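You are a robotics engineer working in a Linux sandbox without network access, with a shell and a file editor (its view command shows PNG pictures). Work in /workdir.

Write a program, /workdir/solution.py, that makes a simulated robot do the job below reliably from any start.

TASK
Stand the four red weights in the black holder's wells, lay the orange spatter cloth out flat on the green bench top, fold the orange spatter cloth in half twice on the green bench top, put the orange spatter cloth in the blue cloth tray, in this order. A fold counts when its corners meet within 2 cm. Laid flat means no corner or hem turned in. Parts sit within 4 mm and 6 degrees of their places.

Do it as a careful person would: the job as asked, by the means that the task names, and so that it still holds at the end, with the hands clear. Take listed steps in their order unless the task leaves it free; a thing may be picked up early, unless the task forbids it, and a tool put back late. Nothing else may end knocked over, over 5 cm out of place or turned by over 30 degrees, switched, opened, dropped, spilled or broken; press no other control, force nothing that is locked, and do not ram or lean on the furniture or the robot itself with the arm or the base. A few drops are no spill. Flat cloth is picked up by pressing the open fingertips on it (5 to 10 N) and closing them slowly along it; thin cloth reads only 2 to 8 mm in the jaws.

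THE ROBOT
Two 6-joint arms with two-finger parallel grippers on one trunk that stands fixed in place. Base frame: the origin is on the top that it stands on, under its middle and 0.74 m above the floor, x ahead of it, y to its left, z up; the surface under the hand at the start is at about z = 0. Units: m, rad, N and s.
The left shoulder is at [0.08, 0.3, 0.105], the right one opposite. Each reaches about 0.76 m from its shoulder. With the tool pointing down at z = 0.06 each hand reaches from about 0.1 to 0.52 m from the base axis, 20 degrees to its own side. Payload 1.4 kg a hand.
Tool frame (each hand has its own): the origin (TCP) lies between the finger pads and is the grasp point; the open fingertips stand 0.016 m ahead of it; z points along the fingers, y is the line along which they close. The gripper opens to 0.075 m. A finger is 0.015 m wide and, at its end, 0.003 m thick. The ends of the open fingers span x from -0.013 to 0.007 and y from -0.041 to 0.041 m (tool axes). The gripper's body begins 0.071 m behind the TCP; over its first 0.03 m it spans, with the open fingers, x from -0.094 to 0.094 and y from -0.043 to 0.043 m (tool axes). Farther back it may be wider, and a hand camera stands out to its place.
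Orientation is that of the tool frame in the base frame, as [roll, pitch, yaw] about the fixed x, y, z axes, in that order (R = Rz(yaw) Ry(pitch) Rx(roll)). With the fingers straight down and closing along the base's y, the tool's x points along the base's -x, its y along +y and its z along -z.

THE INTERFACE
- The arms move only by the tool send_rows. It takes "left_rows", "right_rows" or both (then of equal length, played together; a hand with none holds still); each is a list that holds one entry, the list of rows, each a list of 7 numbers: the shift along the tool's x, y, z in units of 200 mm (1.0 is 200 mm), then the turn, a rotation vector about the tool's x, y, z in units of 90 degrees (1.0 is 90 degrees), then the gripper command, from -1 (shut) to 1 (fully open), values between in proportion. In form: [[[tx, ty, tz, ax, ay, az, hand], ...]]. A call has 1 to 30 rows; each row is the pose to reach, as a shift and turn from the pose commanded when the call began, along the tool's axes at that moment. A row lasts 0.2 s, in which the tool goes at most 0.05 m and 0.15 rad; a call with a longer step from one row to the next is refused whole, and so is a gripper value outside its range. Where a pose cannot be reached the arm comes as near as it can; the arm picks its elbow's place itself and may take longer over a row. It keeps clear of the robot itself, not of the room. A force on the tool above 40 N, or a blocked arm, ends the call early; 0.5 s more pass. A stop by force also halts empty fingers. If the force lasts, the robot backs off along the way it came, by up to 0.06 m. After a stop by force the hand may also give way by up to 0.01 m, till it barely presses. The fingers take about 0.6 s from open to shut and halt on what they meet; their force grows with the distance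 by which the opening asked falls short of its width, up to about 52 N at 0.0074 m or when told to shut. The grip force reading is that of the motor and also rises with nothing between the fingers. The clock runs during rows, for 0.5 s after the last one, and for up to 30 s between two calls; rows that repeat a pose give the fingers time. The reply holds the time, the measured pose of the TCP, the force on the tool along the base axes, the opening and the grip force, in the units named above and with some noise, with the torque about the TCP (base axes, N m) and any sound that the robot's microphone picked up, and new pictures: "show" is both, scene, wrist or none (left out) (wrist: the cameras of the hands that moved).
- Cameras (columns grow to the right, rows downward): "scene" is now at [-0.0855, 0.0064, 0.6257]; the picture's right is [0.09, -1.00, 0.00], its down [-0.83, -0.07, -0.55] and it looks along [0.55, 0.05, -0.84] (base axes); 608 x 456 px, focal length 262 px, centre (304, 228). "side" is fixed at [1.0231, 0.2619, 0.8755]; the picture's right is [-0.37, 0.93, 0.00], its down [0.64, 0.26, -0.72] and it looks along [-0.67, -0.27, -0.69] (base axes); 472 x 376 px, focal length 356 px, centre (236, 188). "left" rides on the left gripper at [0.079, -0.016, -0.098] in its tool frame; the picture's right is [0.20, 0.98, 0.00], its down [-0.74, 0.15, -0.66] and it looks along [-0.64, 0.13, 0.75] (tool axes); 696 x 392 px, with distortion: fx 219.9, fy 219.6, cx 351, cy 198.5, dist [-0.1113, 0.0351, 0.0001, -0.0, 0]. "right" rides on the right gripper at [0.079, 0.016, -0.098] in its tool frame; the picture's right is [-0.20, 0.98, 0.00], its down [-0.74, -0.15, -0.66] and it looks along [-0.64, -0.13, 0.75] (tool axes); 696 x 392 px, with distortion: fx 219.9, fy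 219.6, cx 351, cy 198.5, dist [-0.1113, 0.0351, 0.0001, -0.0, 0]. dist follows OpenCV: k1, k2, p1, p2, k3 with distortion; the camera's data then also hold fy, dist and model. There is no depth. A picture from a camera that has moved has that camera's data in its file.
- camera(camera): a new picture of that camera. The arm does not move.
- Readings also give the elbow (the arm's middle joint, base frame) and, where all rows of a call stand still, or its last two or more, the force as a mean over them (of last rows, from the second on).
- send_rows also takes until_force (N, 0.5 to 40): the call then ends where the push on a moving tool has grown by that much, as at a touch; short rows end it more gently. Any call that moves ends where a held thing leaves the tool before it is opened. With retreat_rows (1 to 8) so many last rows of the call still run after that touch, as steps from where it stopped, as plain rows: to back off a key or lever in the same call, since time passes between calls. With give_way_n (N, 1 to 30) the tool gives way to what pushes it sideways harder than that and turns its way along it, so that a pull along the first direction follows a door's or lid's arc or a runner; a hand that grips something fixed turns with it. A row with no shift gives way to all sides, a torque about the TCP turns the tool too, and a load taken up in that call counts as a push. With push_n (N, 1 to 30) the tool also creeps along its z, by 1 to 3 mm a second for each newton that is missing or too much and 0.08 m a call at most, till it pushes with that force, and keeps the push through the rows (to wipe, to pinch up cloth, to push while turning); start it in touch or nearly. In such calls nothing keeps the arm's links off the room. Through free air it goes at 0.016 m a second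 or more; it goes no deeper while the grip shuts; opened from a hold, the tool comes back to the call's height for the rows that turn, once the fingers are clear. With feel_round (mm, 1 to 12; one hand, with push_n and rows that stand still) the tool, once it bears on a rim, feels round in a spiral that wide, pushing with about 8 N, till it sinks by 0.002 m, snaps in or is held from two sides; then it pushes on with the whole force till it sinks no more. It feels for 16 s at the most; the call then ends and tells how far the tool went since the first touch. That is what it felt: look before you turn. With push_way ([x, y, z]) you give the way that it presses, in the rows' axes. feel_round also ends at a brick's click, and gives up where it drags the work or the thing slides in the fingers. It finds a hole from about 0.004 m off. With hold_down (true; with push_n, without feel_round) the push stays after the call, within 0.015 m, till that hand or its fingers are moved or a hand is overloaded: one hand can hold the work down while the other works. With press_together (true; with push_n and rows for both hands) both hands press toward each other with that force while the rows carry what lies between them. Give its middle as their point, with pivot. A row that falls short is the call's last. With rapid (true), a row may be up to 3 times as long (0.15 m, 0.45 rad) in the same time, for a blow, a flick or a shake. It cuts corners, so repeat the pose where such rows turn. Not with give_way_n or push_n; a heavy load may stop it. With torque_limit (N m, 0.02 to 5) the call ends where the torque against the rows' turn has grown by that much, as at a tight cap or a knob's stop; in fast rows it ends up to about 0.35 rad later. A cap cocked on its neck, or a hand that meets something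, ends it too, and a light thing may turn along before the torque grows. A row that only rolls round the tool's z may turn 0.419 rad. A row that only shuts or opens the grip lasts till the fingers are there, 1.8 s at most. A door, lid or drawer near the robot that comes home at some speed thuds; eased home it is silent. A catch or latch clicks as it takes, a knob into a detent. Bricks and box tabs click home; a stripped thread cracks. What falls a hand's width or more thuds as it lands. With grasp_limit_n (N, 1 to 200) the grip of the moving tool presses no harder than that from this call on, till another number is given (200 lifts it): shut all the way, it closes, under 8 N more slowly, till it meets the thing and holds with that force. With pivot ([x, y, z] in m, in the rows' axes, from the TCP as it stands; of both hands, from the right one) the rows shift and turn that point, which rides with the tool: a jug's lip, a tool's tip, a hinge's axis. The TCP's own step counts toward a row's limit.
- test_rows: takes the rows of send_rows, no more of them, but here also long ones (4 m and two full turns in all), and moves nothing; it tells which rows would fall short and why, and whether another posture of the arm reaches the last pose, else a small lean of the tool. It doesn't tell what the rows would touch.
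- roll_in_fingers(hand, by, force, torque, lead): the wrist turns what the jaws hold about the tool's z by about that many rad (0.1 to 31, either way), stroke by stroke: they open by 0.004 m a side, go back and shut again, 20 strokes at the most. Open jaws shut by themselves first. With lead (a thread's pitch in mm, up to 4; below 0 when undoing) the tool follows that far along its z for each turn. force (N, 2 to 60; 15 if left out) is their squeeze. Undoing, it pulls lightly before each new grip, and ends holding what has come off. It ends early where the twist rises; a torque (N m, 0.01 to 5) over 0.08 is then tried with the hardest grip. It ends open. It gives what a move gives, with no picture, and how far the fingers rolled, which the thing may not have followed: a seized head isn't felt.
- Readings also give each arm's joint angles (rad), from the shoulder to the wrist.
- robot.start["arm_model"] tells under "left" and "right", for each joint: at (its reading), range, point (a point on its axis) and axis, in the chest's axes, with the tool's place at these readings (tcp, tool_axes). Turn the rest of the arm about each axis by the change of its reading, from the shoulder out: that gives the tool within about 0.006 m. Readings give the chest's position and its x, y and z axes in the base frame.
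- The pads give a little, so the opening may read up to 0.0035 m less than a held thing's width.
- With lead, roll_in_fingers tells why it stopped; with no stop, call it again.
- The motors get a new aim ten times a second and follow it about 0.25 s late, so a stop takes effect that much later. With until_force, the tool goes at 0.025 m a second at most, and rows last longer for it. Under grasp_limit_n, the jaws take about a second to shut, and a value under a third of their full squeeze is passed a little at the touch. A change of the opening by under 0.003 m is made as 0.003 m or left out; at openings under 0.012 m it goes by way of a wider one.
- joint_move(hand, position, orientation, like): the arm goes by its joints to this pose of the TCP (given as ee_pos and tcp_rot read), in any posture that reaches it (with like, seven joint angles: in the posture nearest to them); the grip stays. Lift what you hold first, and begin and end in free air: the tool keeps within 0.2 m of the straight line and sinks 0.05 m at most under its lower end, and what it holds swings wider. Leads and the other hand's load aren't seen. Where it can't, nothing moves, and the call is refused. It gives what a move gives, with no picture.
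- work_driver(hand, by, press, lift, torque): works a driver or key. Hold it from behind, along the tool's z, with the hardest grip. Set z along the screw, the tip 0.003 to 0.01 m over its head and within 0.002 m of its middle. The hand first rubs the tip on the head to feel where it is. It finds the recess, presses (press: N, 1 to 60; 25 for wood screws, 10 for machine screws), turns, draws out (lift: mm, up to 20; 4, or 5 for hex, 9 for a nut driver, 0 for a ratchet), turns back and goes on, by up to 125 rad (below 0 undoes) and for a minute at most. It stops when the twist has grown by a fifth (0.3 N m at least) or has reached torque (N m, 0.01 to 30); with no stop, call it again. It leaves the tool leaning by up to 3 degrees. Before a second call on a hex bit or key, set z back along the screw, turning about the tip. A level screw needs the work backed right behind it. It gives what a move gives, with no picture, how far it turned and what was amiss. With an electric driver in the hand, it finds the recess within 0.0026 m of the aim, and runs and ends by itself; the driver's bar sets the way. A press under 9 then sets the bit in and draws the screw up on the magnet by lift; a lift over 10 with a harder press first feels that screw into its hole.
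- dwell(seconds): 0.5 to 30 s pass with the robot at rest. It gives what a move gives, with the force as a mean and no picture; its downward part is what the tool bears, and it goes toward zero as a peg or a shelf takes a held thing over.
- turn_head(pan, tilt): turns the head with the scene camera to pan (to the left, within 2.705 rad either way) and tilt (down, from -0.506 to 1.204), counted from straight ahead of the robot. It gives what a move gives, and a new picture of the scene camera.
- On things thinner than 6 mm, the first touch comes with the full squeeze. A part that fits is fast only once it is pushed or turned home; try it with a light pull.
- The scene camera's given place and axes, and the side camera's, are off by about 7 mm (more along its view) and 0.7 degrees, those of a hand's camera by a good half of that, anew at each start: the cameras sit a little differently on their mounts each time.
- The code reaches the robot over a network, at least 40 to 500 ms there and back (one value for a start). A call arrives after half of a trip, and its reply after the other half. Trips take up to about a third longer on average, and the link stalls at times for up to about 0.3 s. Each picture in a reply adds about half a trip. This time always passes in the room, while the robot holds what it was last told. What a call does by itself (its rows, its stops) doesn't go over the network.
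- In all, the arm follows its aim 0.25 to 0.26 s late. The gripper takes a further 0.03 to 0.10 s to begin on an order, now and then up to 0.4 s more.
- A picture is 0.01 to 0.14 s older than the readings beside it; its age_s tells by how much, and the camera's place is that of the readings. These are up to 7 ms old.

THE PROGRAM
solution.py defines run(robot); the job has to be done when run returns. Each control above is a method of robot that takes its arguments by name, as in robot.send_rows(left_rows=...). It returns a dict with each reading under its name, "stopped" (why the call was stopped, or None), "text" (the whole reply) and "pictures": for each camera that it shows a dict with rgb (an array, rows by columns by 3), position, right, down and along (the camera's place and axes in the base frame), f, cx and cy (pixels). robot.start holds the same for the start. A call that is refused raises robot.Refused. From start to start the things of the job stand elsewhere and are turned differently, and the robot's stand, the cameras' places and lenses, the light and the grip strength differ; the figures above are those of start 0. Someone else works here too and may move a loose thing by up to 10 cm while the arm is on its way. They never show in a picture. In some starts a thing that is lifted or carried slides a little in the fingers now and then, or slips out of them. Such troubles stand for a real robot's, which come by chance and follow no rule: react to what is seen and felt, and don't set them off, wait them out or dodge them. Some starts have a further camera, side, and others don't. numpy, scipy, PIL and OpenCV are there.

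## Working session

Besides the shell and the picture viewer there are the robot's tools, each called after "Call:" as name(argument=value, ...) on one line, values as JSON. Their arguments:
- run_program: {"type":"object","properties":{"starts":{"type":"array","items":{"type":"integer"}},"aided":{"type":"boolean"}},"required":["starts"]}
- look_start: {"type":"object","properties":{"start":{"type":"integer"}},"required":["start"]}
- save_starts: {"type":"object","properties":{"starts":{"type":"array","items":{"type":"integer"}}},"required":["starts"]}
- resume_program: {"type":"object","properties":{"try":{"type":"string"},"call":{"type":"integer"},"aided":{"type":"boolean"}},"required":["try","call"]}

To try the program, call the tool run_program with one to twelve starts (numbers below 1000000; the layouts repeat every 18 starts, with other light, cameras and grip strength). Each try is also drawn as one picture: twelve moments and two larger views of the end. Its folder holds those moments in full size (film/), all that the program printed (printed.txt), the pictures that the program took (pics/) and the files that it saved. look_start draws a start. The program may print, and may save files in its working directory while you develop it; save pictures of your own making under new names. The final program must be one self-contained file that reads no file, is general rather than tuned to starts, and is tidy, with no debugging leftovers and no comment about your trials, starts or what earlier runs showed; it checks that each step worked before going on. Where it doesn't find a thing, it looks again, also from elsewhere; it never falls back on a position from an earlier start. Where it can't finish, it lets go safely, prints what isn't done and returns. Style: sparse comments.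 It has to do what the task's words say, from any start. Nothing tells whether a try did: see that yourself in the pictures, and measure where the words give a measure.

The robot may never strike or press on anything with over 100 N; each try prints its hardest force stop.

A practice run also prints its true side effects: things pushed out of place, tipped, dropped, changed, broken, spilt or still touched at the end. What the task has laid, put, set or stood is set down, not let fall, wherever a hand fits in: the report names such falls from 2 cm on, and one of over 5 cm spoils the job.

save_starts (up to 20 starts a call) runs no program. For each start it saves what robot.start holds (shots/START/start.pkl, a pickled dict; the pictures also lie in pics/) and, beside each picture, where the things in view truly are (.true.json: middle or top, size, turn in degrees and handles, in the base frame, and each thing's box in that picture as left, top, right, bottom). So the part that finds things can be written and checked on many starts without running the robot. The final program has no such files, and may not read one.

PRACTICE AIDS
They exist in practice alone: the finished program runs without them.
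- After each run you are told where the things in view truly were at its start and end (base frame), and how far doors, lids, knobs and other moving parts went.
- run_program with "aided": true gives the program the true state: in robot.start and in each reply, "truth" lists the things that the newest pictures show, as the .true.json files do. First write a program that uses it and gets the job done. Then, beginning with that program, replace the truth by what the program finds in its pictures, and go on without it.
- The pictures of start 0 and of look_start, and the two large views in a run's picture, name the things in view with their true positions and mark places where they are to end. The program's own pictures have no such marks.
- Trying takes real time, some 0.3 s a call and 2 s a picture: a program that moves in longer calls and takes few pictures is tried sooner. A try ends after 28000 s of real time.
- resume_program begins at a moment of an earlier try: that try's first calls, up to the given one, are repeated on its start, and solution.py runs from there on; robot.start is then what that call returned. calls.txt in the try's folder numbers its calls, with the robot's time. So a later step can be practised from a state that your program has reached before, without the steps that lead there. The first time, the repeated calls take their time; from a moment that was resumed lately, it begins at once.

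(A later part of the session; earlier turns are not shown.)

```bash
cd /workdir; cat src/6_cloth.py
```

```text
# ---------------------------------------------------------------- the cloth

HALF, NEARLY_OPEN = CLOTH_SIDE / 2, .55 * CLOTH_SIDE ** 2
WHOLE_RANGE = CLOTH_SIDE - .016, CLOTH_SIDE + .018
FOLDED_RANGE, PACKET_RANGE = (HALF - .035, HALF + .014), (HALF - .04, HALF + .025)
ONE_RIDGE = .0028  # a pinch that is thicker holds more than one layer

Grip = namedtuple('Grip', 'cost tip inward offset axes')


class Cloth:
    """Spreads, folds and stows the cloth; a picture after each step decides what comes next."""

    def __init__(self, rig, bench):
        self.rig, self.bench, self.hands = rig, bench, Hands(rig)
        self.folds = 0
        self.hem_tries = self.shifts = self.turned_corners = self.mishaps = 0
        self.missed, self.closed_side = [], np.pi

    def put_away(self):
        for _ in range(40):
            self.rig.park(*self.rig.arms)
            view, patch = self.find()
            sheet = Sheet(view, patch)
            if self.folds == 2 and self.is_stowed(patch, sheet):
                return
            try:
                self.advance(patch, sheet)
                self.mishaps = 0
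            except Stopped:
                self.mishaps += 1
                self.set_down()
        raise Unfinished('the cloth does not lie folded twice in the tray')

    def find(self):
        for heading in (None, 1., 1.9):
            if heading:
                self.rig.park(*self.rig.arms, heading=heading)
            view = self.bench.survey()
            for arm in self.rig.arms:
                arm.obstacles = self.bench.obstacles
            patch = Patch(view)
            if patch.area > .004 and (self.bench.tray_seen or self.folds < 2):
                return view, patch
        raise Unfinished('the cloth or the tray is not to be seen on the bench')

    def is_stowed(self, patch, sheet):
        return outside(self.bench.tray, TRAY.top[0], patch.rim).max() < .004 and sheet.measures(PACKET_RANGE, PACKET_RANGE, .02)

    def is_packet(self, sheet):
        if self.is_at_tray(sheet):
            return sheet.measures(PACKET_RANGE, PACKET_RANGE, .025)
        return sheet.measures(FOLDED_RANGE, FOLDED_RANGE, .022)

    def advance(self, patch, sheet):
        if self.mishaps >= 4:
            self.folds = self.shifts = self.mishaps = 0
            self.spread(patch)
        elif sheet.measures(WHOLE_RANGE, WHOLE_RANGE, .016):
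            self.folds = 0
            if not self.shift(sheet) and not self.fold(sheet):
                self.spread(patch)
        elif self.folds and sheet.is_about(FOLDED_RANGE, WHOLE_RANGE, .018):
            self.folds = 1
            if not self.turn_strip(sheet):
                self.fold(sheet)
        elif self.folds == 2 and self.is_packet(sheet):
            self.closed_side = nearest_side(sheet.yaw, self.closed_side)
            if self.is_at_tray(sheet) or not self.line_up(sheet):
                self.stow(sheet)
        elif self.overhangs(patch) and self.shifts < 2:
            self.shifts += 1
            self.draw_back(patch)
        else:
            self.folds = self.shifts = 0
            self.spread(patch)

    def set_down(self):
        """After a mishap, lays what is still held back on the bench."""
        rig, hands = self.rig, self.hands
        held = [arm for arm in rig.arms if hands.holds(arm)]
        aloft = any(arm.pose[0][2] > .07 or arm.pose[0][0] > self.bench.edge for arm in held)
        keeper = max(held, key=lambda arm: -abs(arm.base[1] - self.place[1])) if aloft else None
        others = [arm for arm in rig.arms if arm is not keeper]
        rig.rise(*others)
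        if keeper:
            rig.park(*others)
            hands.roll[keeper] = np.clip(-keeper.q[5] * keeper.axes[5] @ keeper.tcp_axes[:, 2], -1.6, 1.6)
            try:
                hands.carry({keeper: (at(self.place + [.08, 0], .42), None)},
                            {keeper: (np.array([.24, self.place[1] + .04 * keeper.side, .035]), None)}, pace=.03)
                hands.let_go(keeper)
            except Stopped:
                rig.rise(keeper)
        rig.park(*rig.arms)

    @property
    def place(self):
        """Where the middle of the flat cloth belongs."""
        return np.array([self.bench.edge - HALF - .025, np.clip(0., *self.bench.lane(HALF + .035))])

    def shift(self, sheet):
        """Slides the flat cloth to its place, unless it is there or will not come nearer."""
        off = norm(sheet.corners - square(self.place, 0., CLOTH_SIDE)).max()
        tight = self.bench.room(sheet.corners) < 0 or sheet.corners[:, 0].max() > self.bench.edge - .004
        if off < (.02 if tight or self.mishaps else .08) or self.shifts >= 2:
            self.shifts = 0
            return False
        self.shifts += 1
        self.draw(at(sheet.centre, sheet.yaw), at(self.place, 0.))
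        return True

    def draw(self, pose, goal):
        """Both hands press on near the hem that goes first."""
        way = 1 if goal[0] > pose[0] + .01 else -1
        spots = np.array([(way * (HALF - inset), aside) for inset in (.05, .075, .1, .13) for aside in (.11, .06, .16)])
        self.hands.slide({arm: self.hands.stroke(arm, np.array([pose, goal]), spots * [1, arm.side]) for arm in self.rig.arms})

    # -------- spreading

    def spread(self, patch):
        """Two neighbouring corners come by way of two opposite ones: the lowest point of a hanging cloth is a corner."""
        hands, (x, y) = self.hands, self.place
        hem = self.hem_corners(patch) if self.hem_tries < 3 else None
        self.hem_tries = self.hem_tries + 1 if hem else 0
        if hem:
            self.take(hem)
        else:
            arm = self.take_tip(patch)
            for _ in range(4):
                self.take_far_end(arm)
                span = hands.stretch(x, y, .34)
                if span > 1.16 * CLOTH_SIDE:
                    break
                hands.let_go(arm)
                self.rig.park(arm)
                arm = self.rig.other(arm)
            else:
                raise Stopped('opposite corners were not found')
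            self.take_apex(arm, min(span - .005, .495))
        span = hands.stretch(x - .02, y, .42)
        if not .72 * CLOTH_SIDE < span < 1.07 * CLOTH_SIDE:
            raise Stopped('these are not neighbouring corners')
        self.lay_out(span - .005)

    def grip_near(self, arm, tip, inward, flat):
        """The best pinch at a tip. A flat corner creases best alongside a hem; after a miss the other way is tried."""
        misses = sum(norm(tip - other) < .03 for other in self.missed)
        flat, deeper, options = flat != misses % 2, .005 * min(3, misses), []
        for twist in np.pi * arm.side * np.array((.25, .75) if flat else (0., 1.)):
            ridge = np.sign(np.cos(twist)) * towards(bearing(inward) + twist)
            offset = (.041 + deeper) * inward - .012 * ridge if flat else (.035 + deeper) * inward
            cost, axes = self.hands.stance(arm, tip + offset, bearing(inward) + twist, .15 if flat else .6)
            fingers = tip + offset + np.outer([-.03, 0, .03], across(ridge))
            walls = min(outside(self.bench.holder, HOLDER.top[0], fingers).min(), self.bench.edge + .005 - fingers[:, 0].max(),
                        np.abs(outside(self.bench.tray, TRAY.top[0] - .006, fingers)).min())
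            options.append(Grip(cost + 3 * (walls < .004) + 2 * misses, tip, inward, offset, axes))
        return min(options, key=lambda grip: grip.cost)

    def hem_corners(self, patch):
        """The far corners of a cloth that lies nearly open, or else its near ones."""
        options = []
        for ahead in (1, -1) if patch.area > NEARLY_OPEN else ():
            tips = {arm: patch.rim[np.argmax(patch.rim @ [ahead, arm.side])] for arm in self.rig.arms}
            span = norm(np.subtract(*tips.values()))
            if -.025 < span - CLOTH_SIDE < .03:
                grips = {arm: self.grip_near(arm, tip, patch.inward(tip), True) for arm, tip in tips.items()}
                liking = ahead * (-1 if self.hem_tries == 2 else 1)
                options.append((20 * abs(span - CLOTH_SIDE) - liking + sum(grip.cost for grip in grips.values()), grips))
        cost, grips = min(options, key=lambda option: option[0], default=(np.inf, None))
        return grips if cost < 3.5 else None

    def take_tip(self, patch):
        """Of a cloth that lies nearly open, the near corners are the least likely to be twisted."""
        middle, flat = patch.points.mean(0), patch.area > NEARLY_OPEN
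        tips = sorted(((fill - 2 * norm(tip - middle) + .4 * flat * tip[0], tip, patch.inward(tip)) for tip, fill in patch.tips()),
                      key=lambda option: option[0])[:5] + [(1., middle, towards(0.))]
        options = [(rank + .08 * (arm is self.bench.holder_arm), arm, self.grip_near(arm, tip, inward, flat))
                   for rank, tip, inward in tips for arm in self.rig.arms]
        _, arm, grip = min(options, key=lambda option: option[0] + .15 * option[2].cost)
        self.take({arm: grip})
        return arm

    def take(self, grips, jaw=.04, thickest=.02):
        """Pinches just inside each tip, as the hand's own picture shows it."""
        hands = self.hands
        self.missed += [grip.tip for grip in grips.values()]
        if any(grip.axes is None for grip in grips.values()):
            raise Stopped('out of reach')
        poses = {arm: (grip.tip + grip.offset, grip.axes) for arm, grip in grips.items()}
        for arm, view in hands.hover(poses).items():
            grip = grips[arm]
            patch = Patch(view, grip.tip, (.11, .11))
            if not len(patch.points) or norm(patch.points - poses[arm][0]).min() > .02:
                raise Stopped('the cloth is not where it was')
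            tips = [tip for tip, _ in patch.tips() if norm(tip - grip.tip) < .03 and patch.inward(tip) @ grip.inward > .5]
            if tips:
                tip = min(tips, key=lambda tip: norm(tip - grip.tip))
                change = bearing(patch.inward(tip)) - bearing(grip.inward)
                poses[arm] = tip + turn(UP * change)[:2, :2] @ grip.offset, grip.axes
            hands.twist[arm] = bearing(-grip.axes[:, 0]) - bearing(grip.inward)
        hands.pinch(poses, jaw, widths=(.0003, thickest))
        del self.missed[-len(grips):]

    def take_second(self, arm, tip, patch, flat, *pinch):
        """Takes a tip while the other hand holds on; tells whether that worked."""
        rig = self.rig
        try:
            self.take({arm: self.grip_near(arm, tip, patch.inward(tip), flat)}, *pinch)
            return True
        except Stopped:
            self.hands.confirm([rig.other(arm)])
            if arm.adrift or arm.goal[0][2] < .1:
                rig.rise(arm)
                rig.park(arm)
            return False

    def take_far_end(self, arm):
        """Lets the cloth hang from one hand and draws it out along the bench; the other hand takes its end."""
        hands, length = self.hands, .55
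        x = self.bench.edge - .04 * (arm is self.bench.tray_arm)
        top = np.array([x - .17, np.clip(self.place[1], -.04, .07) - .1 * arm.side, .52])
        hands.carry({arm: (at(.7 * arm.goal[0] + .3 * top, .22), None)})
        for attempt in range(4):
            end = np.array([x - .08, top[1] + .95 * length * arm.side, .33 * length])
            hands.carry({arm: (top, None)}, rest=4)
            hands.carry({arm: (at(top, .93 * length), None)}, {arm: (end, -arm.side * np.pi / 2)}, rest=1)
            patch = Patch(self.rig.look())
            rim = patch.rim[(end[1] - patch.rim[:, 1]) * arm.side > .18]
            if len(rim):
                tip = rim[np.argmax(norm(rim - end[:2]))]
                if self.take_second(self.rig.other(arm), tip, patch, attempt % 2):
                    return
            length = np.clip(norm(at(tip, 0) - end) if len(rim) else 0., .34, .55)
        raise Stopped('no second corner could be taken')

    def take_apex(self, first, span):
        """Draws the doubled triangle in over the bench's edge; one hand lets go and takes the upper corner at its apex."""
        hands, edge, y = self.hands, self.bench.edge, self.place[1]
        arm = min(self.rig.arms, key=lambda arm: abs(arm.base[1] - y + .03) + .1 * (arm is first))
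        y = np.clip(y, -.1, .14) - .02 * arm.side
        hands.carry_both([(edge - .03, .33), (edge + .035, .28), (edge + .035, .19)], y, span, pace=.03, rest=2)
        hands.carry_both([(edge - .06, .12), (.25, .1)], y, span, pace=.03)
        hands.carry({arm: (np.array([.23, y + .11 * arm.side, .04]), None)})
        hands.let_go(arm)
        self.rig.park(arm)
        for jaw in .04, .03, .024, .03:
            patch = Patch(self.rig.look())
            rim = patch.rim[(np.abs(patch.rim[:, 1] - y) < .2) & (norm(patch.rim - self.rig.other(arm).goal[0][:2]) > .22)]
            if len(rim) and self.take_second(arm, rim[np.argmax(rim[:, 0])], patch, True, jaw, ONE_RIDGE):
                return
        raise Stopped('the third corner could not be taken')

    def lay_out(self, span):
        """Swings the lower hem in and lays the cloth away from it, so that the held corners drop over the bench's edge."""
        hands, edge, y = self.hands, self.bench.edge, self.place[1]
        x = max(edge - .335, .24)
        swing = [(x + .08, .435), (x + .04, .44), (x, .44), (x, .41), (x + .02, .37)]
        for attempt in range(3):
            down = np.linspace((x + .05, .33), (edge - .01, .08), 11), np.linspace((edge, .065), (edge + .07 - .02 * attempt, .035), 4)
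            hands.carry_both([(x + .12, .435)], y, span, .7, pace=.025, rest=4)
            hands.carry_both(np.vstack([swing, *down]), y, span, .7, pace=.06, rapid=True, rest=1)
            patch = Patch(self.rig.look(), (edge - .25, y), (.24, .35))
            if patch.area > .25 * CLOTH_SIDE ** 2:
                hem = self.near_hem(patch, y)
                if hem.max() < edge - .285 or attempt and np.median(hem) < edge - .265 and patch.area > .5 * CLOTH_SIDE ** 2:
                    return hands.let_go(*self.rig.arms)
        raise Stopped('the cloth has not opened')

    @staticmethod
    def near_hem(patch, y):
        return np.array([patch.points[np.abs(patch.points[:, 1] - y - aside) < .004, 0].min(initial=1.)
                         for aside in np.linspace(-.12, .12, 13)])

    def overhangs(self, patch):
        at_edge = patch.rim[patch.rim[:, 0] > self.bench.edge - .008, 1]
        return patch.area > .4 * CLOTH_SIDE ** 2 and len(at_edge) > 0 and np.ptp(at_edge) > .2

    def draw_back(self, patch):
        y = np.percentile(patch.points[:, 1], [3, 97]).mean()
        hem = self.near_hem(patch, y)
        yaw = np.clip(np.median(hem[:7] - hem[6:]) / .12, -.2, .2)
        self.draw(np.array([np.percentile(hem, 60) + HALF, y, yaw]), at(self.place - [.015, 0], 0.))

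    # -------- folding: lifted by its middle line, the cloth hangs with its corners together

    def fold(self, sheet):
        """Folds the cloth across its yaw, unless the hands' pictures show a corner turned in."""
        hands, grips = self.hands, {}
        least = hands.least_lean(sheet.widths.mean())
        for arm in self.rig.arms:
            point = self.side_middle(arm, sheet)
            grips[arm] = point, hands.upright(arm, point, sheet.yaw - arm.side * np.pi / 2, least)
        views = hands.hover({arm: (point + [0, .012 * arm.side], R) for arm, (point, R) in grips.items()})
        for arm, (point, R) in grips.items():
            grips[arm] = point - sheet.drift(views[arm], self.bench.boxes), R
        if not self.folds and max(sheet.turned_in(views[arm], k + arm.side + 1)
                                  for arm in views for k in (0, 1)) > .0125 + .002 * self.turned_corners:
            self.turned_corners += 1
            return False
        jaw, force = (OPEN, 15.) if self.folds else (.05, 40.)
        hands.pinch(grips, jaw, (force,), (.0003, .008), lambda gathered: self.misses(sheet, gathered))
        left, right = map(hands.standing, self.rig.arms)
        span, middle = norm(left - right) + .01, (left + right) / 2
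        hands.together(hands.abreast(at(middle + [.02, 0], .12), sheet.yaw, span, 0., .02),
                       hands.abreast(at(middle + [.05, 0], .27), 0., span, .3))
        self.folds, self.closed_side = self.folds + 1, np.pi
        self.lay_fold(span, middle[1])
        return True

    def side_middle(self, arm, sheet):
        """Doubled cloth is pinched a little beyond its middle, since the far half gains length as it is laid down."""
        right, left = sheet.corners[:2].mean(0), sheet.corners[2:].mean(0)
        middle, bow = (left, sheet.bows[2]) if arm.side > 0 else (right, sheet.bows[0])
        return middle + arm.side * (.018 - bow) * unit(right - left) + .0015 * self.folds * towards(sheet.yaw)

    def misses(self, sheet, gathered):
        """How far the fingertips stand from the middle between the hems; once they have gathered cloth, only lengthwise."""
        view, way = self.rig.look(), towards(sheet.yaw)
        sheet = sheet.gathered(view, gathered)
        points = {arm: self.hands.standing(arm, view) for arm in self.rig.arms}
        misses = {arm: self.side_middle(arm, sheet) - point for arm, point in points.items() if point is not None}
        return {arm: miss @ way * way if gathered else miss for arm, miss in misses.items()}

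    def lay_fold(self, span, y):
        """Draws the hanging halves in over the bench's edge, which keeps their hems from turning under."""
        hands, edge = self.hands, self.bench.edge

        def steps(*path):
            return [hands.abreast([edge + x, y, z], 0., span, tilt, pace) for x, z, tilt, pace in path]

        hands.together(*steps((-.075, .27, .5, .03), (.035, .25, .7, .03), (.04, .13, .7, .03)), rest=2)
        hands.together(*steps((-.025, .05, .7, .02), (-.115, .035, .6, .02), (-.235, .025, .5, .02), (-.265, .02, .5, .01)), rest=1)
        away = steps((-.295, .028, .5, .008), (-.295, .07, .5, .04))
        self.rig.move({arm: [Step(jaw=arm.width * 2.5 + .01), *(step[arm] for step in away)] for arm in self.rig.arms}, rest=0)

    def turn_strip(self, sheet):
        """Turns the strip lengthwise, unless it lies so; the hands then stand abreast for the second fold too."""
        rig, hands, bench = self.rig, self.hands, self.bench
        axis = (sheet.yaw + np.pi / 2 * (sheet.widths[0] > sheet.depths[0])) % np.pi
        if np.sin(axis) < .2 + .1 * self.shifts and sheet.corners[:, 0].max() < bench.edge + .005 * self.shifts:
            self.shifts = 0
            return False
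        self.shifts += 1
        options, shares = [], np.linspace(0, 1, 9)[:, None]
        for far, ahead, aside in itertools.product(rig.arms, (0., .03), (0., .025, -.025)):
            start = at(sheet.centre, axis - np.pi * (far is rig.right))
            goal = np.array([self.place[0], np.clip(-.05 * far.side, *bench.lane(HALF / 2 + .035, .07)), 0.])
            path = start + shares * (goal - start) + np.sin(np.pi * shares) * [ahead, aside, 0]
            room = min(bench.room(cloth_outline(square(pose, pose[2], (CLOTH_SIDE, HALF)))[1][:, :2]) for pose in path[1:])
            options.append((abs(start[2]) + ahead + abs(aside) - 30 * min(room, .008) + 30 * goal[1] * far.side, far, path))
        for _, far, path in sorted(options, key=lambda option: option[0]):
            strokes = {far: hands.stroke(far, path, [(.12, 0.), (.1, 0.), (.08, 0.)]),
                       rig.other(far): hands.stroke(rig.other(far), path, [(-.13, 0.), (-.11, 0.), (-.09, 0.)], .4)}
            if all(strokes.values()):
                break
        hands.slide(strokes)
        return True

    # -------- into the tray

    @property
    def way_in(self):
        return nearest_side(self.bench.tray[2], self.bench.tray_arm.side * np.pi / 2)

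    def line_up(self, sheet):
        """Turns and slides the packet till its last fold faces the tray squarely, unless it does."""
        bench, arm, way = self.bench, self.bench.tray_arm, towards(self.way_in)
        angle, options = wrap(self.way_in - self.closed_side), []
        for back, aside in itertools.product((.3, .33, .36), (0., .03, .06)):
            goal = bench.tray[:2] - back * way
            goal[0] = np.clip(goal[0], .24, bench.edge - .14)
            path = np.linspace(at(sheet.centre, 0.), at(goal, angle), 7)
            path[:, 1] -= arm.side * aside * np.sin(np.linspace(0, np.pi, 7))
            room = min(bench.room(cloth_outline(square(pose, pose[2] + sheet.yaw, HALF + .015))[1][:, :2]) for pose in path[1:])
            options.append((back + aside - 20 * min(room, .005), path))
        paths = [path for _, path in sorted(options, key=lambda option: option[0])]
        off = paths[0][-1, :2] - sheet.centre
        if abs(angle) < .15 and abs(off @ across(way)) < .03 and abs(off @ way) < .07 or self.shifts >= 3:
            self.shifts = 0
            return False
        self.shifts += 1
        self.hands.slide({arm: next(filter(None, (self.hands.stroke(arm, path, [(0., 0.)]) for path in paths)), None)}, OPEN)
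        self.closed_side += angle
        return True

    def stow(self, sheet):
        """Draws the packet in by its last fold, which wraps all layers; a ridge along the pull keeps them from shifting."""
        rig, hands, bench, arm = self.rig, self.hands, self.bench, self.bench.tray_arm
        lead, way = towards(self.closed_side), towards(self.way_in)
        front = sheet.corners[np.argsort(sheet.corners @ lead)[2:]].mean(0)
        point, inside = front - .022 * lead, self.is_at_tray(sheet)
        skew = self.hauling_skew((point, self.closed_side), *((bench.tray[:2] + ahead * way, self.way_in) for ahead in (-.15, .082)))

        def step(point, heading, height, tilt=0., pace=.02):
            upright = hands.upright(arm, point, heading + skew)
            options = [turn(at(across(towards(heading)), 0) * -less) @ upright for less in np.linspace(tilt, 0, 4)]
            R = next((R for R in options if arm.reaches(hands.touching(point, R, height), R)), upright)
            return Step(hands.touching(point, R, height), R, press=0., pace=pace)

        def steps_in(*path):
            return [step(bench.tray[:2] + ahead * towards(self.way_in), self.way_in, *rest) for ahead, *rest in path]

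        R = step(point, self.closed_side, 0.).R
        view = hands.hover({arm: (point, R)}, .06)[arm]
        point = point - sheet.drift(view, bench.boxes)
        hands.pinch({arm: (point, R)}, OPEN, (20.,))
        steps, higher = [step(point + .01 * lead, self.closed_side, .05, .2, .01)], 0.
        for ahead in () if inside else (-.16, -.11, -.04):
            tray = bench.tray
            rig.go(arm, *steps, *steps_in((ahead, .075 + higher, .3)))
            hands.confirm([arm])
            bench.survey()
            steps, higher = [], min(higher + .03 * (norm(bench.tray[:2] - tray[:2]) > .006), .09)
        rig.go(arm, *steps, *steps_in((.045, .05, .3), (.074, .02, .1), (.082, .006, 0., .006)), Step(press=7., rows=2))
        hands.confirm([arm])
        rig.grip([arm], np.linspace(.012, OPEN, 5), 200.)
        rig.go(arm, Step(press=0.), Step(arm.goal[0] + .06 * UP, pace=.015))
        self.closed_side = self.way_in

    def hauling_skew(self, *poses):
        """The least turn of the hand against the pull, forwards or backwards, that lets it reach each point and heading."""
        for skew, flip in itertools.product(sorted(np.arange(-.6, .65, .1), key=abs), (0., np.pi)):
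            with suppress(Stopped):
                for point, heading in poses:
                    self.hands.upright(self.bench.tray_arm, point, heading + skew + flip)
                return skew + flip
        raise Stopped('out of reach')

    def is_at_tray(self, sheet):
        return outside(self.bench.tray, TRAY.top[0], sheet.centre) < 0
```

```bash
cd /workdir; cat src/1_core.py src/2_vision_cloth.py src/7_main.py
```

```text
"""Stands the weights in the holder, then spreads the cloth, folds it twice and lays it in the tray."""
import copy
import itertools
from collections import namedtuple
from contextlib import suppress

import cv2
import numpy as np
from scipy.ndimage import map_coordinates
from scipy.optimize import least_squares
from scipy.spatial.transform import Rotation

UP = np.array([0., 0., 1.])
TIP = .016
OPEN = .075


class Unfinished(Exception):
    pass


class Stopped(Exception):
    pass


# ---------------------------------------------------------------- geometry

def turn(vector):
    return cv2.Rodrigues(np.asarray(vector, float))[0]


def turn_of(R):
    return Rotation.from_matrix(R).as_rotvec()


def norm(v):
    return np.linalg.norm(v, axis=-1)


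def unit(v):
    return v / np.maximum(norm(v), 1e-12)[..., None]


def bearing(v):
    return np.arctan2(v[1], v[0])


def towards(angle):
    return np.array([np.cos(angle), np.sin(angle)])


def across(v):
    return np.stack([-v[..., 1], v[..., 0]], -1)


def wrap(angle):
    return (angle + np.pi) % (2 * np.pi) - np.pi


def nearest_side(yaw, angle):
    """Of the four bearings of a square's sides, the one nearest to an angle."""
    return angle + wrap(4 * (yaw - angle)) / 4


def at(xy, z):
    return np.array([xy[0], xy[1], z])


def tool(heading, lean=0., roll=0.):
    """Fingers down, leaning towards the heading and closing across it, then rolled about themselves."""
    return turn(UP * heading) @ turn([0, -lean, 0]) @ np.diag([-1., 1., -1.]) @ turn(-UP * roll)


def square(centre, yaw, size):
    """Corners of a rectangle, anticlockwise from the near right one."""
    return centre[:2] + np.array([[-1, -1], [1, -1], [1, 1], [-1, 1]]) * np.divide(size, 2) @ turn(UP * yaw)[:2, :2].T


def outside(pose, size, points):
    """How far points lie outside a square."""
    return np.abs((points - pose[:2]) @ turn(UP * pose[2])[:2, :2]).max(-1) - size / 2


def gap_to_path(points, a, b):
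    share = np.clip((points - a) @ (b - a) / max((b - a) @ (b - a), 1e-9), 0, 1)
    return norm(points - a - share[:, None] * (b - a)).min(initial=1.)


# ---------------------------------------------------------------- arms

Step = namedtuple('Step', 'p R jaw press rows pace', defaults=(None, None, None, None, 1, .04))


class Arm:
    """Kinematics of one arm, with the calibrated difference between its readings and the truth."""
    JOINTS = [0, 1, 3, 4, 5, 6]
    STIFFNESS = np.array([80., 80., 80., 20., 10., 10.])
    SAG = np.array([0., -.002, .002, -.002, 0., 0.])
    LAG, LAG_PER_REACH = np.array([.005, .004, .015, .017, .009, .01]), np.array([0., .04, 0., 0., 0., 0.])

    def __init__(self, name, start):
        model, chest = start['arm_model'][name], np.array(start['chest position'])
        self.name, self.side = name, 1 if name == 'left' else -1
        self.home = np.array(model['at'])[self.JOINTS]
        self.low, self.high = np.array(model['range'])[self.JOINTS].T
        self.low[2] = .42
        self.points = np.array(model['point'])[self.JOINTS] + chest
        self.axes = unit(np.array(model['axis'])[self.JOINTS])
        self.tcp = np.array(model['tcp']) + chest
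        self.tcp_axes = Rotation.from_matrix(np.array(model['tool_axes']).T).as_matrix()
        self.base = self.points[0, :2]
        self.home_jacobian = self.chain(self.posture(at(self.base + [.34, 0], .1)))[2][:3]
        self.error = np.zeros(9)
        self.way = np.zeros(6)
        self.jaw, self.press = OPEN, 0.
        self.obstacles = []
        self.read(start)
        self.rebase()
        camera = start['pictures'][name]
        p, R = self.reading
        self.lens_turn = Rotation.from_matrix(np.array([camera[k] for k in ('right', 'down', 'along')]) @ R).as_matrix()
        self.lens_place = R.T @ (camera['position'] - p)

    def posture(self, p):
        return np.array([bearing(p[:2] - self.base) * self.axes[0, 2], .4, 1.45, 1.2, 1.57, 0.])

    def links(self, q):
        R, t, points, axes = np.eye(3), np.zeros(3), [], []
        for axis, point, angle in zip(self.axes, self.points, q - self.home):
            points.append(R @ point + t)
            axes.append(R @ axis)
            Q = turn(axis * angle)
            t, R = t + R @ (point - Q @ point), R @ Q
        return np.array(points), np.array(axes), R @ self.tcp + t, R @ self.tcp_axes

    def chain(self, q):
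        points, axes, p, R = self.links(q)
        return p, R, np.vstack([np.cross(axes, p - points).T, axes.T])

    def true(self, q, error=None):
        error = self.error if error is None else error
        p, R, J = self.chain(q + error[:6])
        return p + error[6:9] - self.home_jacobian @ error[:6], R, J

    def solve(self, p, R, q=None, margin=.07, model=None):
        """Joint readings that put the tool at a pose, or as near as they can, and the miss."""
        q = self.posture(p) if q is None else q
        low, high = self.low + margin, self.high - margin
        for _ in range(25):
            now, axes, J = (model or self.true)(q)
            miss = np.r_[p - now, .1 * turn_of(R @ axes.T)]
            if norm(miss) < 5e-5:
                break
            J[3:] *= .1
            for _ in range(3):
                change = J.T @ np.linalg.solve(J @ J.T + 2e-5 * np.eye(6), miss)
                blocked = ((q <= low) & (change < 0)) | ((q >= high) & (change > 0))
                if not blocked.any():
                    break
                J[:, blocked] = 0
            q = np.clip(q + change / max(1., 2 * np.abs(change).max()), low, high)
            if norm(change) < 1e-4:
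                break
        return q, norm(miss)

    def has_room(self, p, R):
        """Whether the wrist and the camera keep off the head's pole, the arm's base and the things on the bench."""
        lens, wrist = p + R @ self.lens_place, p - .1 * R[:, 2]
        if min(norm(lens[:2]), norm((p - .185 * R[:, 2])[:2])) < .085:
            return False
        if any(lens[2] < height + .03 and outside(pose, size, lens[:2]) < .02 for pose, size, height in self.obstacles):
            return False
        return p[2] > .2 or norm(lens[:2] - self.base) > .1 and norm(wrist[:2] - self.base) > .115

    def reaches(self, p, R):
        return self.has_room(p, R) and self.solve(p, R)[1] < 5e-4

    def heading(self, p):
        return bearing(p[:2] - self.base)

    def read(self, reply):
        self.reading = (np.array(reply[self.name + '_ee_pos']),
                        Rotation.from_euler('xyz', reply[self.name + '_tcp_rot']).as_matrix())
        angles = np.array(reply[self.name + '_joint angles'])[self.JOINTS]
        self.q = self.solve(*self.reading, angles, -.1, self.chain)[0]
        self.width = reply[self.name + '_width']
        self.force = np.array(reply.get(self.name + '_mean force', reply[self.name + '_contact_force']))

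    def rebase(self):
        """After a stop the commanded pose is only roughly known, until the arm is anchored again."""
        self.aim, self.goal_q, self.press, self.adrift = self.reading, self.q, 0., True

    @property
    def pose(self):
        return self.true(self.q)[:2]

    @property
    def goal(self):
        return self.true(self.goal_q)[:2]

    def command(self, p, R, press):
        """The pose to ask for, so that the soft joints come to rest at p, R and press down."""
        q = self.solve(p, R, self.goal_q, .03)[0]
        self.way = np.clip(self.way + (q - self.goal_q) / .003, -1, 1)
        self.goal_q, self.press = q, press
        bend = -press * self.chain(q)[2][2] / self.STIFFNESS
        lag = self.LAG + self.LAG_PER_REACH * norm(p[:2] - self.base)
        return self.chain(np.clip(q + self.SAG + lag * self.way + bend, self.low, self.high))[:2]


class Rig:
    """Both arms and the cameras; moves are given in true base coordinates."""

    def __init__(self, robot):
        self.robot = robot
        self.left, self.right = self.arms = [Arm(name, robot.start) for name in ('left', 'right')]
        self.scene_error = np.zeros(6)
        self.views = {}

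    def call(self, name, **arguments):
        try:
            reply = getattr(self.robot, name)(**arguments)
        except self.robot.Refused as refusal:
            raise Stopped(str(refusal))
        for arm in self.arms:
            if arm.name + '_ee_pos' in reply:
                arm.read(reply)
        self.views = {arm: View(reply['pictures'][arm.name], arm) for arm in self.arms
                      if arm.name in reply.get('pictures', {})}
        return reply

    def look(self, arm=None):
        picture = self.call('camera', camera=arm.name if arm else 'scene')['pictures']
        return self.views[arm] if arm else View(picture['scene']).corrected(self.scene_error)

    def anchor(self, arm, p, R):
        """A move by the joints, after which the commanded pose is known again."""
        q = arm.solve(p, R)[0]
        aim = arm.chain(q)[:2]
        self.call('joint_move', hand=arm.name, position=aim[0].tolist(),
                  orientation=Rotation.from_matrix(aim[1]).as_euler('xyz').tolist(),
                  like=np.insert(q, 2, 0.).tolist())
        arm.aim, arm.goal_q, arm.press, arm.adrift = aim, q, 0., False

    def move(self, plans, look=False, rest=1, rapid=False):
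        """Plays one list of steps for each arm, together."""
        tracks = {arm: [] for arm in plans}
        for steps in zip(*plans.values()):
            legs, count = [], 1
            for arm, step in zip(plans, steps):
                p, R = arm.goal
                shift = np.zeros(3) if step.p is None else step.p - p
                twist = np.zeros(3) if step.R is None else turn_of(step.R @ R.T)
                legs.append((arm, step, p, R, shift, twist, arm.jaw, arm.press))
                count = max(count, step.rows, int(np.ceil(max(norm(shift) / step.pace, norm(twist) / (.36 if rapid else .12)))))
            for arm, step, p, R, shift, twist, jaw, press in legs:
                arm.jaw = jaw if step.jaw is None else step.jaw
                end = press if step.press is None else step.press
                for share in np.arange(1, count + 1) / count:
                    pose = arm.command(p + share * shift, turn(share * twist) @ R, press + share * (end - press))
                    tracks[arm].append((*pose, jaw + share * (arm.jaw - jaw) if step.rows > 1 else arm.jaw))
        self.play(tracks, look, rest, rapid)

    def go(self, arm, *steps, **options):
        self.move({arm: steps}, **options)
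        return self.views.get(arm)

    def play(self, tracks, look, rest, rapid):
        rows, last = [], [arm.aim for arm in tracks]
        for row in zip(*tracks.values()):
            twists = [turn_of(new[1] @ old[1].T) for old, new in zip(last, row)]
            parts = int(max(max(norm(new[0] - old[0]) / .049, norm(twist) / .148)
                            for old, new, twist in zip(last, row, twists)) / (3 if rapid else 1)) + 1
            rows += [[(old[0] + share * (new[0] - old[0]), turn(share * twist) @ old[1], new[2])
                      for old, new, twist in zip(last, row, twists)] for share in np.arange(1, parts + 1) / parts]
            last = row
        rows += rows[-1:] * rest
        while rows:
            count = 1
            while count < min(30, len(rows)) and all(
                    norm(turn_of(arm.aim[1].T @ row[1])) < 2.9 for arm, row in zip(tracks, rows[count])):
                count += 1
            batch, rows, arguments = rows[:count], rows[count:], {'rapid': True} if rapid else {}
            for i, arm in enumerate(tracks):
                p, R = arm.aim
                arguments[arm.name + '_rows'] = [[
                    [*(R.T @ (row[i][0] - p) / .2).tolist(), *(turn_of(R.T @ row[i][1]) / (np.pi / 2)).tolist(),
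                     float(np.clip(2 * row[i][2] / OPEN - 1, -1, 1))] for row in batch]]
            self.send(tracks, show='wrist' if look and not rows else 'none', **arguments)
            for i, arm in enumerate(tracks):
                arm.aim = batch[-1][i][:2]

    def send(self, arms, **arguments):
        try:
            reply = self.call('send_rows', **arguments)
            reason = reply['stopped'] or next((key for key in reply if 'out of reach' in key), None)
            if reason:
                raise Stopped(reason)
        except Stopped:
            for arm in arms:
                arm.rebase()
            raise

    def grip(self, arms, jaws, force):
        """Works the fingers alone; a new force makes shut fingers squeeze afresh."""
        rows = [[[0.] * 6 + [float(2 * jaw / OPEN - 1)] for jaw in jaws]]
        for arm in arms:
            arm.jaw = jaws[-1]
        self.send(arms, show='none', grasp_limit_n=force, **{arm.name + '_rows': rows for arm in arms})

    def other(self, arm):
        return self.right if arm is self.left else self.left

    def route(self, arm, p, R, height=.13):
        """Steps that rise, swing round the arm's base at a safe height and come down to a pose."""
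        now, axes = arm.goal
        steps = []
        for share in (0, .25, .5, .75, 1):
            heading = arm.heading(now) + share * wrap(arm.heading(p) - arm.heading(now))
            reach = norm(now[:2] - arm.base) * (1 - share) + norm(p[:2] - arm.base) * share
            point = at(arm.base + reach * towards(heading), max(height, now[2] + share * (p[2] - now[2])))
            ends = [turn(UP * (heading - arm.heading(x))) @ Q for x, Q in ((now, axes), (p, R))]
            rolls = [arm.solve(x, Q)[0][5] for x, Q in ((now, axes), (p, R))]
            spin = -arm.axes[5] @ arm.tcp_axes[:, 2] * (rolls[0] - rolls[1])
            twist = turn_of(ends[1] @ turn(-UP * spin) @ ends[0].T)
            Q = turn(share * twist) @ ends[0] @ turn(UP * spin * share)
            for lean in np.arange(0, .8, .1):
                leant = turn(lean * at(-across(towards(heading)), 0)) @ Q
                if arm.reaches(point, leant):
                    Q = leant
                    break
            steps.append(Step(point, Q, press=0.))
        return steps + [Step(p, R)]

    def park(self, *arms, heading=1.45):
        """Takes the hands out to the sides, clear of the bench and of the scene camera's view."""
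        poses = {arm: (at(arm.base + .28 * towards(heading * arm.side), .14), tool(heading * arm.side, .2)) for arm in arms}
        for group in [arms] + [[arm] for arm in arms] * 2:
            group = [arm for arm in group if norm(arm.goal[0] - poses[arm][0]) > .01]
            try:
                self.move({arm: self.route(arm, *poses[arm]) for arm in group}, rest=0)
            except Stopped:
                self.rise(*group, let_go=False)
        for arm in arms * 2:
            if arm.adrift:
                with suppress(Stopped):
                    self.anchor(arm, *poses[arm])
        if any(arm.adrift for arm in arms):
            raise Stopped('an arm cannot get clear')

    def rise(self, *arms, let_go=True):
        """Gets up off the bench after a mishap, slantwise if straight up is barred."""
        for x, y in (0, 0), (.05, 0), (0, .05), (-.05, 0):
            with suppress(Stopped):
                return self.move({arm: [Step(jaw=max(arm.jaw, .045) if let_go else None, press=0., rows=4),
                                        Step(at(arm.goal[0] + [x, y * arm.side, 0], max(arm.goal[0][2], .1)), pace=.025)]
                                  for arm in arms})


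class Patch:
    """The cloth's silhouette on one level, as far as a picture shows it."""

    def __init__(self, view, centre=(.35, 0.), half=(.45, .8), z=.002):
        self.chart = chart = Chart(view, z, .002, np.subtract(centre, half), np.add(centre, half))
        count, labels, stats, _ = cv2.connectedComponentsWithStats((chart['orange'] > .5).astype(np.uint8))
        areas = stats[:, cv2.CC_STAT_AREA] * (np.arange(count) > 0)
        self.mask = (areas >= max(.15 * areas.max(), 40))[labels].astype(np.uint8)
        self.points = chart.points(np.argwhere(self.mask)[:, ::-1])
        self.area = len(self.points) * chart.cell ** 2
        contours = cv2.findContours(self.mask, cv2.RETR_EXTERNAL, cv2.CHAIN_APPROX_NONE)[0]
        self.cells = np.vstack([np.zeros((0, 1, 2), int), *contours])[:, 0]
        self.rim = chart.points(self.cells)

    def inward(self, point, radius=.045):
        return unit(self.points[norm(self.points - point) < radius].mean(0) - point)

    def tips(self):
        """The points that stick out, each with the share of cloth round it: a quarter at a right angle."""
        x, y = self.cells.T
        fills = []
        for size in (21, 41):
            disc = cv2.getStructuringElement(cv2.MORPH_ELLIPSE, (size, size)).astype(np.float32)
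            fills.append(cv2.filter2D(self.mask.astype(np.float32), -1, disc / disc.sum())[y, x])
        fill, tips = np.mean(fills, 0), []
        for k in np.argsort(fill):
            if fill[k] < .42 and fill[k] <= fill[norm(self.rim - self.rim[k]) < .025].min() and all(
                    norm(self.rim[k] - tip) > .025 for tip, _ in tips):
                tips.append((self.rim[k], fill[k]))
        return tips


class Sheet:
    """The cloth as a quadrilateral with bowed hems; its depth runs along its yaw, its width across."""

    def __init__(self, view, patch):
        centre, size, angle = cv2.minAreaRect(patch.rim.astype(np.float32))
        quarters = round(angle / 90)
        box = square(np.array(centre), np.radians(angle - 90 * quarters), size[::-1] if quarters % 2 else size)
        x = fit_outlines(lambda x: [(view, cloth_outline(x[:8].reshape(4, 2), x[8:]))], np.r_[box.ravel(), np.zeros(4)],
                         np.repeat([.01, .006], [8, 4]), (5, 3, 2))[0]
        self.corners, self.bows = corners, bows = x[:8].reshape(4, 2), x[8:]
        hems = np.roll(corners, -1, 0) - corners
        self.depths, self.widths = norm(hems[::2]), norm(hems[1::2])
        self.centre, self.yaw = corners.mean(0), bearing(hems[0] - hems[2] - across(hems[1] - hems[3]))
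        outline = cloth_outline(corners, bows, np.linspace(0, 1, 100))[1][:, :2]
        gaps = norm(outline[:, None] - patch.rim)
        rounding = .008 * (norm(outline[:, None] - corners).min(1) < .02)
        self.flaw = max(gaps.min(0).max(), (gaps.min(1) - rounding).max(), np.abs(bows).max())

    def measures(self, depth, width, flaw):
        return (self.flaw < flaw and depth[0] < self.depths.min() and self.depths.max() < depth[1]
                and width[0] < self.widths.min() and self.widths.max() < width[1])

    def is_about(self, short, long, flaw):
        return self.measures(short, long, flaw) or self.measures(long, short, flaw)

    def turned_in(self, view, k):
        """How much is missing of a corner's right angle, in a hand's picture."""
        corner = self.corners[k]
        rim = (Patch(view, corner, (.09, .09)).rim - corner) @ np.linalg.inv(unit(corner - self.corners[[k - 1, k - 3]]))
        if not len(rim):
            return np.inf
        rim = rim[norm(rim - rim[rim.sum(1).argmax()]) < .045]
        return (rim.max(0).sum() - rim.sum(1).max()) / np.sqrt(2)

    def gathered(self, view, length):
        """The sheet with its near and far hems drawn in, when about this length has been gathered between them."""
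        inward = np.outer([1, -1, -1, 1], towards(self.yaw))

        def sights(x):
            colour, *lines = cloth_outline(self.corners + x[:, None] * inward, self.bows)
            return [(view, (colour, *(line.reshape(4, -1, 3)[k] for line in lines))) for k in (1, 3)]

        x, counts = fit_outlines(sights, np.full(4, length / 2), .008, (4, 2, 2))
        if counts[0] < 6 or counts[1] < 15 or not length and np.abs(x[[0, 3]]).max() > .006:
            raise Stopped('the cloth is not where it was')
        sheet = copy.copy(self)
        sheet.corners = self.corners + bool(length) * x[:, None] * inward
        return sheet

    def drift(self, view, boxes):
        """How far the fingertips truly lie from where they are reckoned to be, by their hand's picture."""
        outlines = [cloth_outline(self.corners, self.bows)] + [box_outline(box, pose, view.place) for box, pose in boxes]
        x, counts = fit_outlines(lambda x: [(view.corrected(x), outline) for outline in outlines], np.zeros(6),
                                 np.repeat([.015, .012], 3), (20, 10, 6))
        seen, tip = view.corrected(x), view.hand[0] + TIP * view.hand[1][:, 2]
        drift = (seen.place + view.axes @ (tip - view.place) @ seen.axes - tip)[:2]
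        if counts[0] < 20 or norm(drift) > .035:
            raise Stopped('the cloth is not where it was')
        return drift


def run(robot):
    rig = Rig(robot)
    bench = Bench(rig)
    cloth = Cloth(rig, bench)
    left_to_do = ['stand the weights in the wells', 'spread the cloth, fold it twice and put it in the tray']
    try:
        bench.calibrate()
        weights = Weights(rig, bench)
        weights.stand_all()
        left_to_do.pop(0)
        cloth.put_away()
        left_to_do = ['stand the weights in the wells again']
        weights.stand_all()
        print('Done.')
    except (Unfinished, Stopped) as problem:
        print(f'Stopped: {problem}. Not done: {"; ".join(left_to_do)}.')
        try:
            cloth.set_down()
        except Stopped as problem:
            print(f'The hands could not be parked: {problem}.')
```

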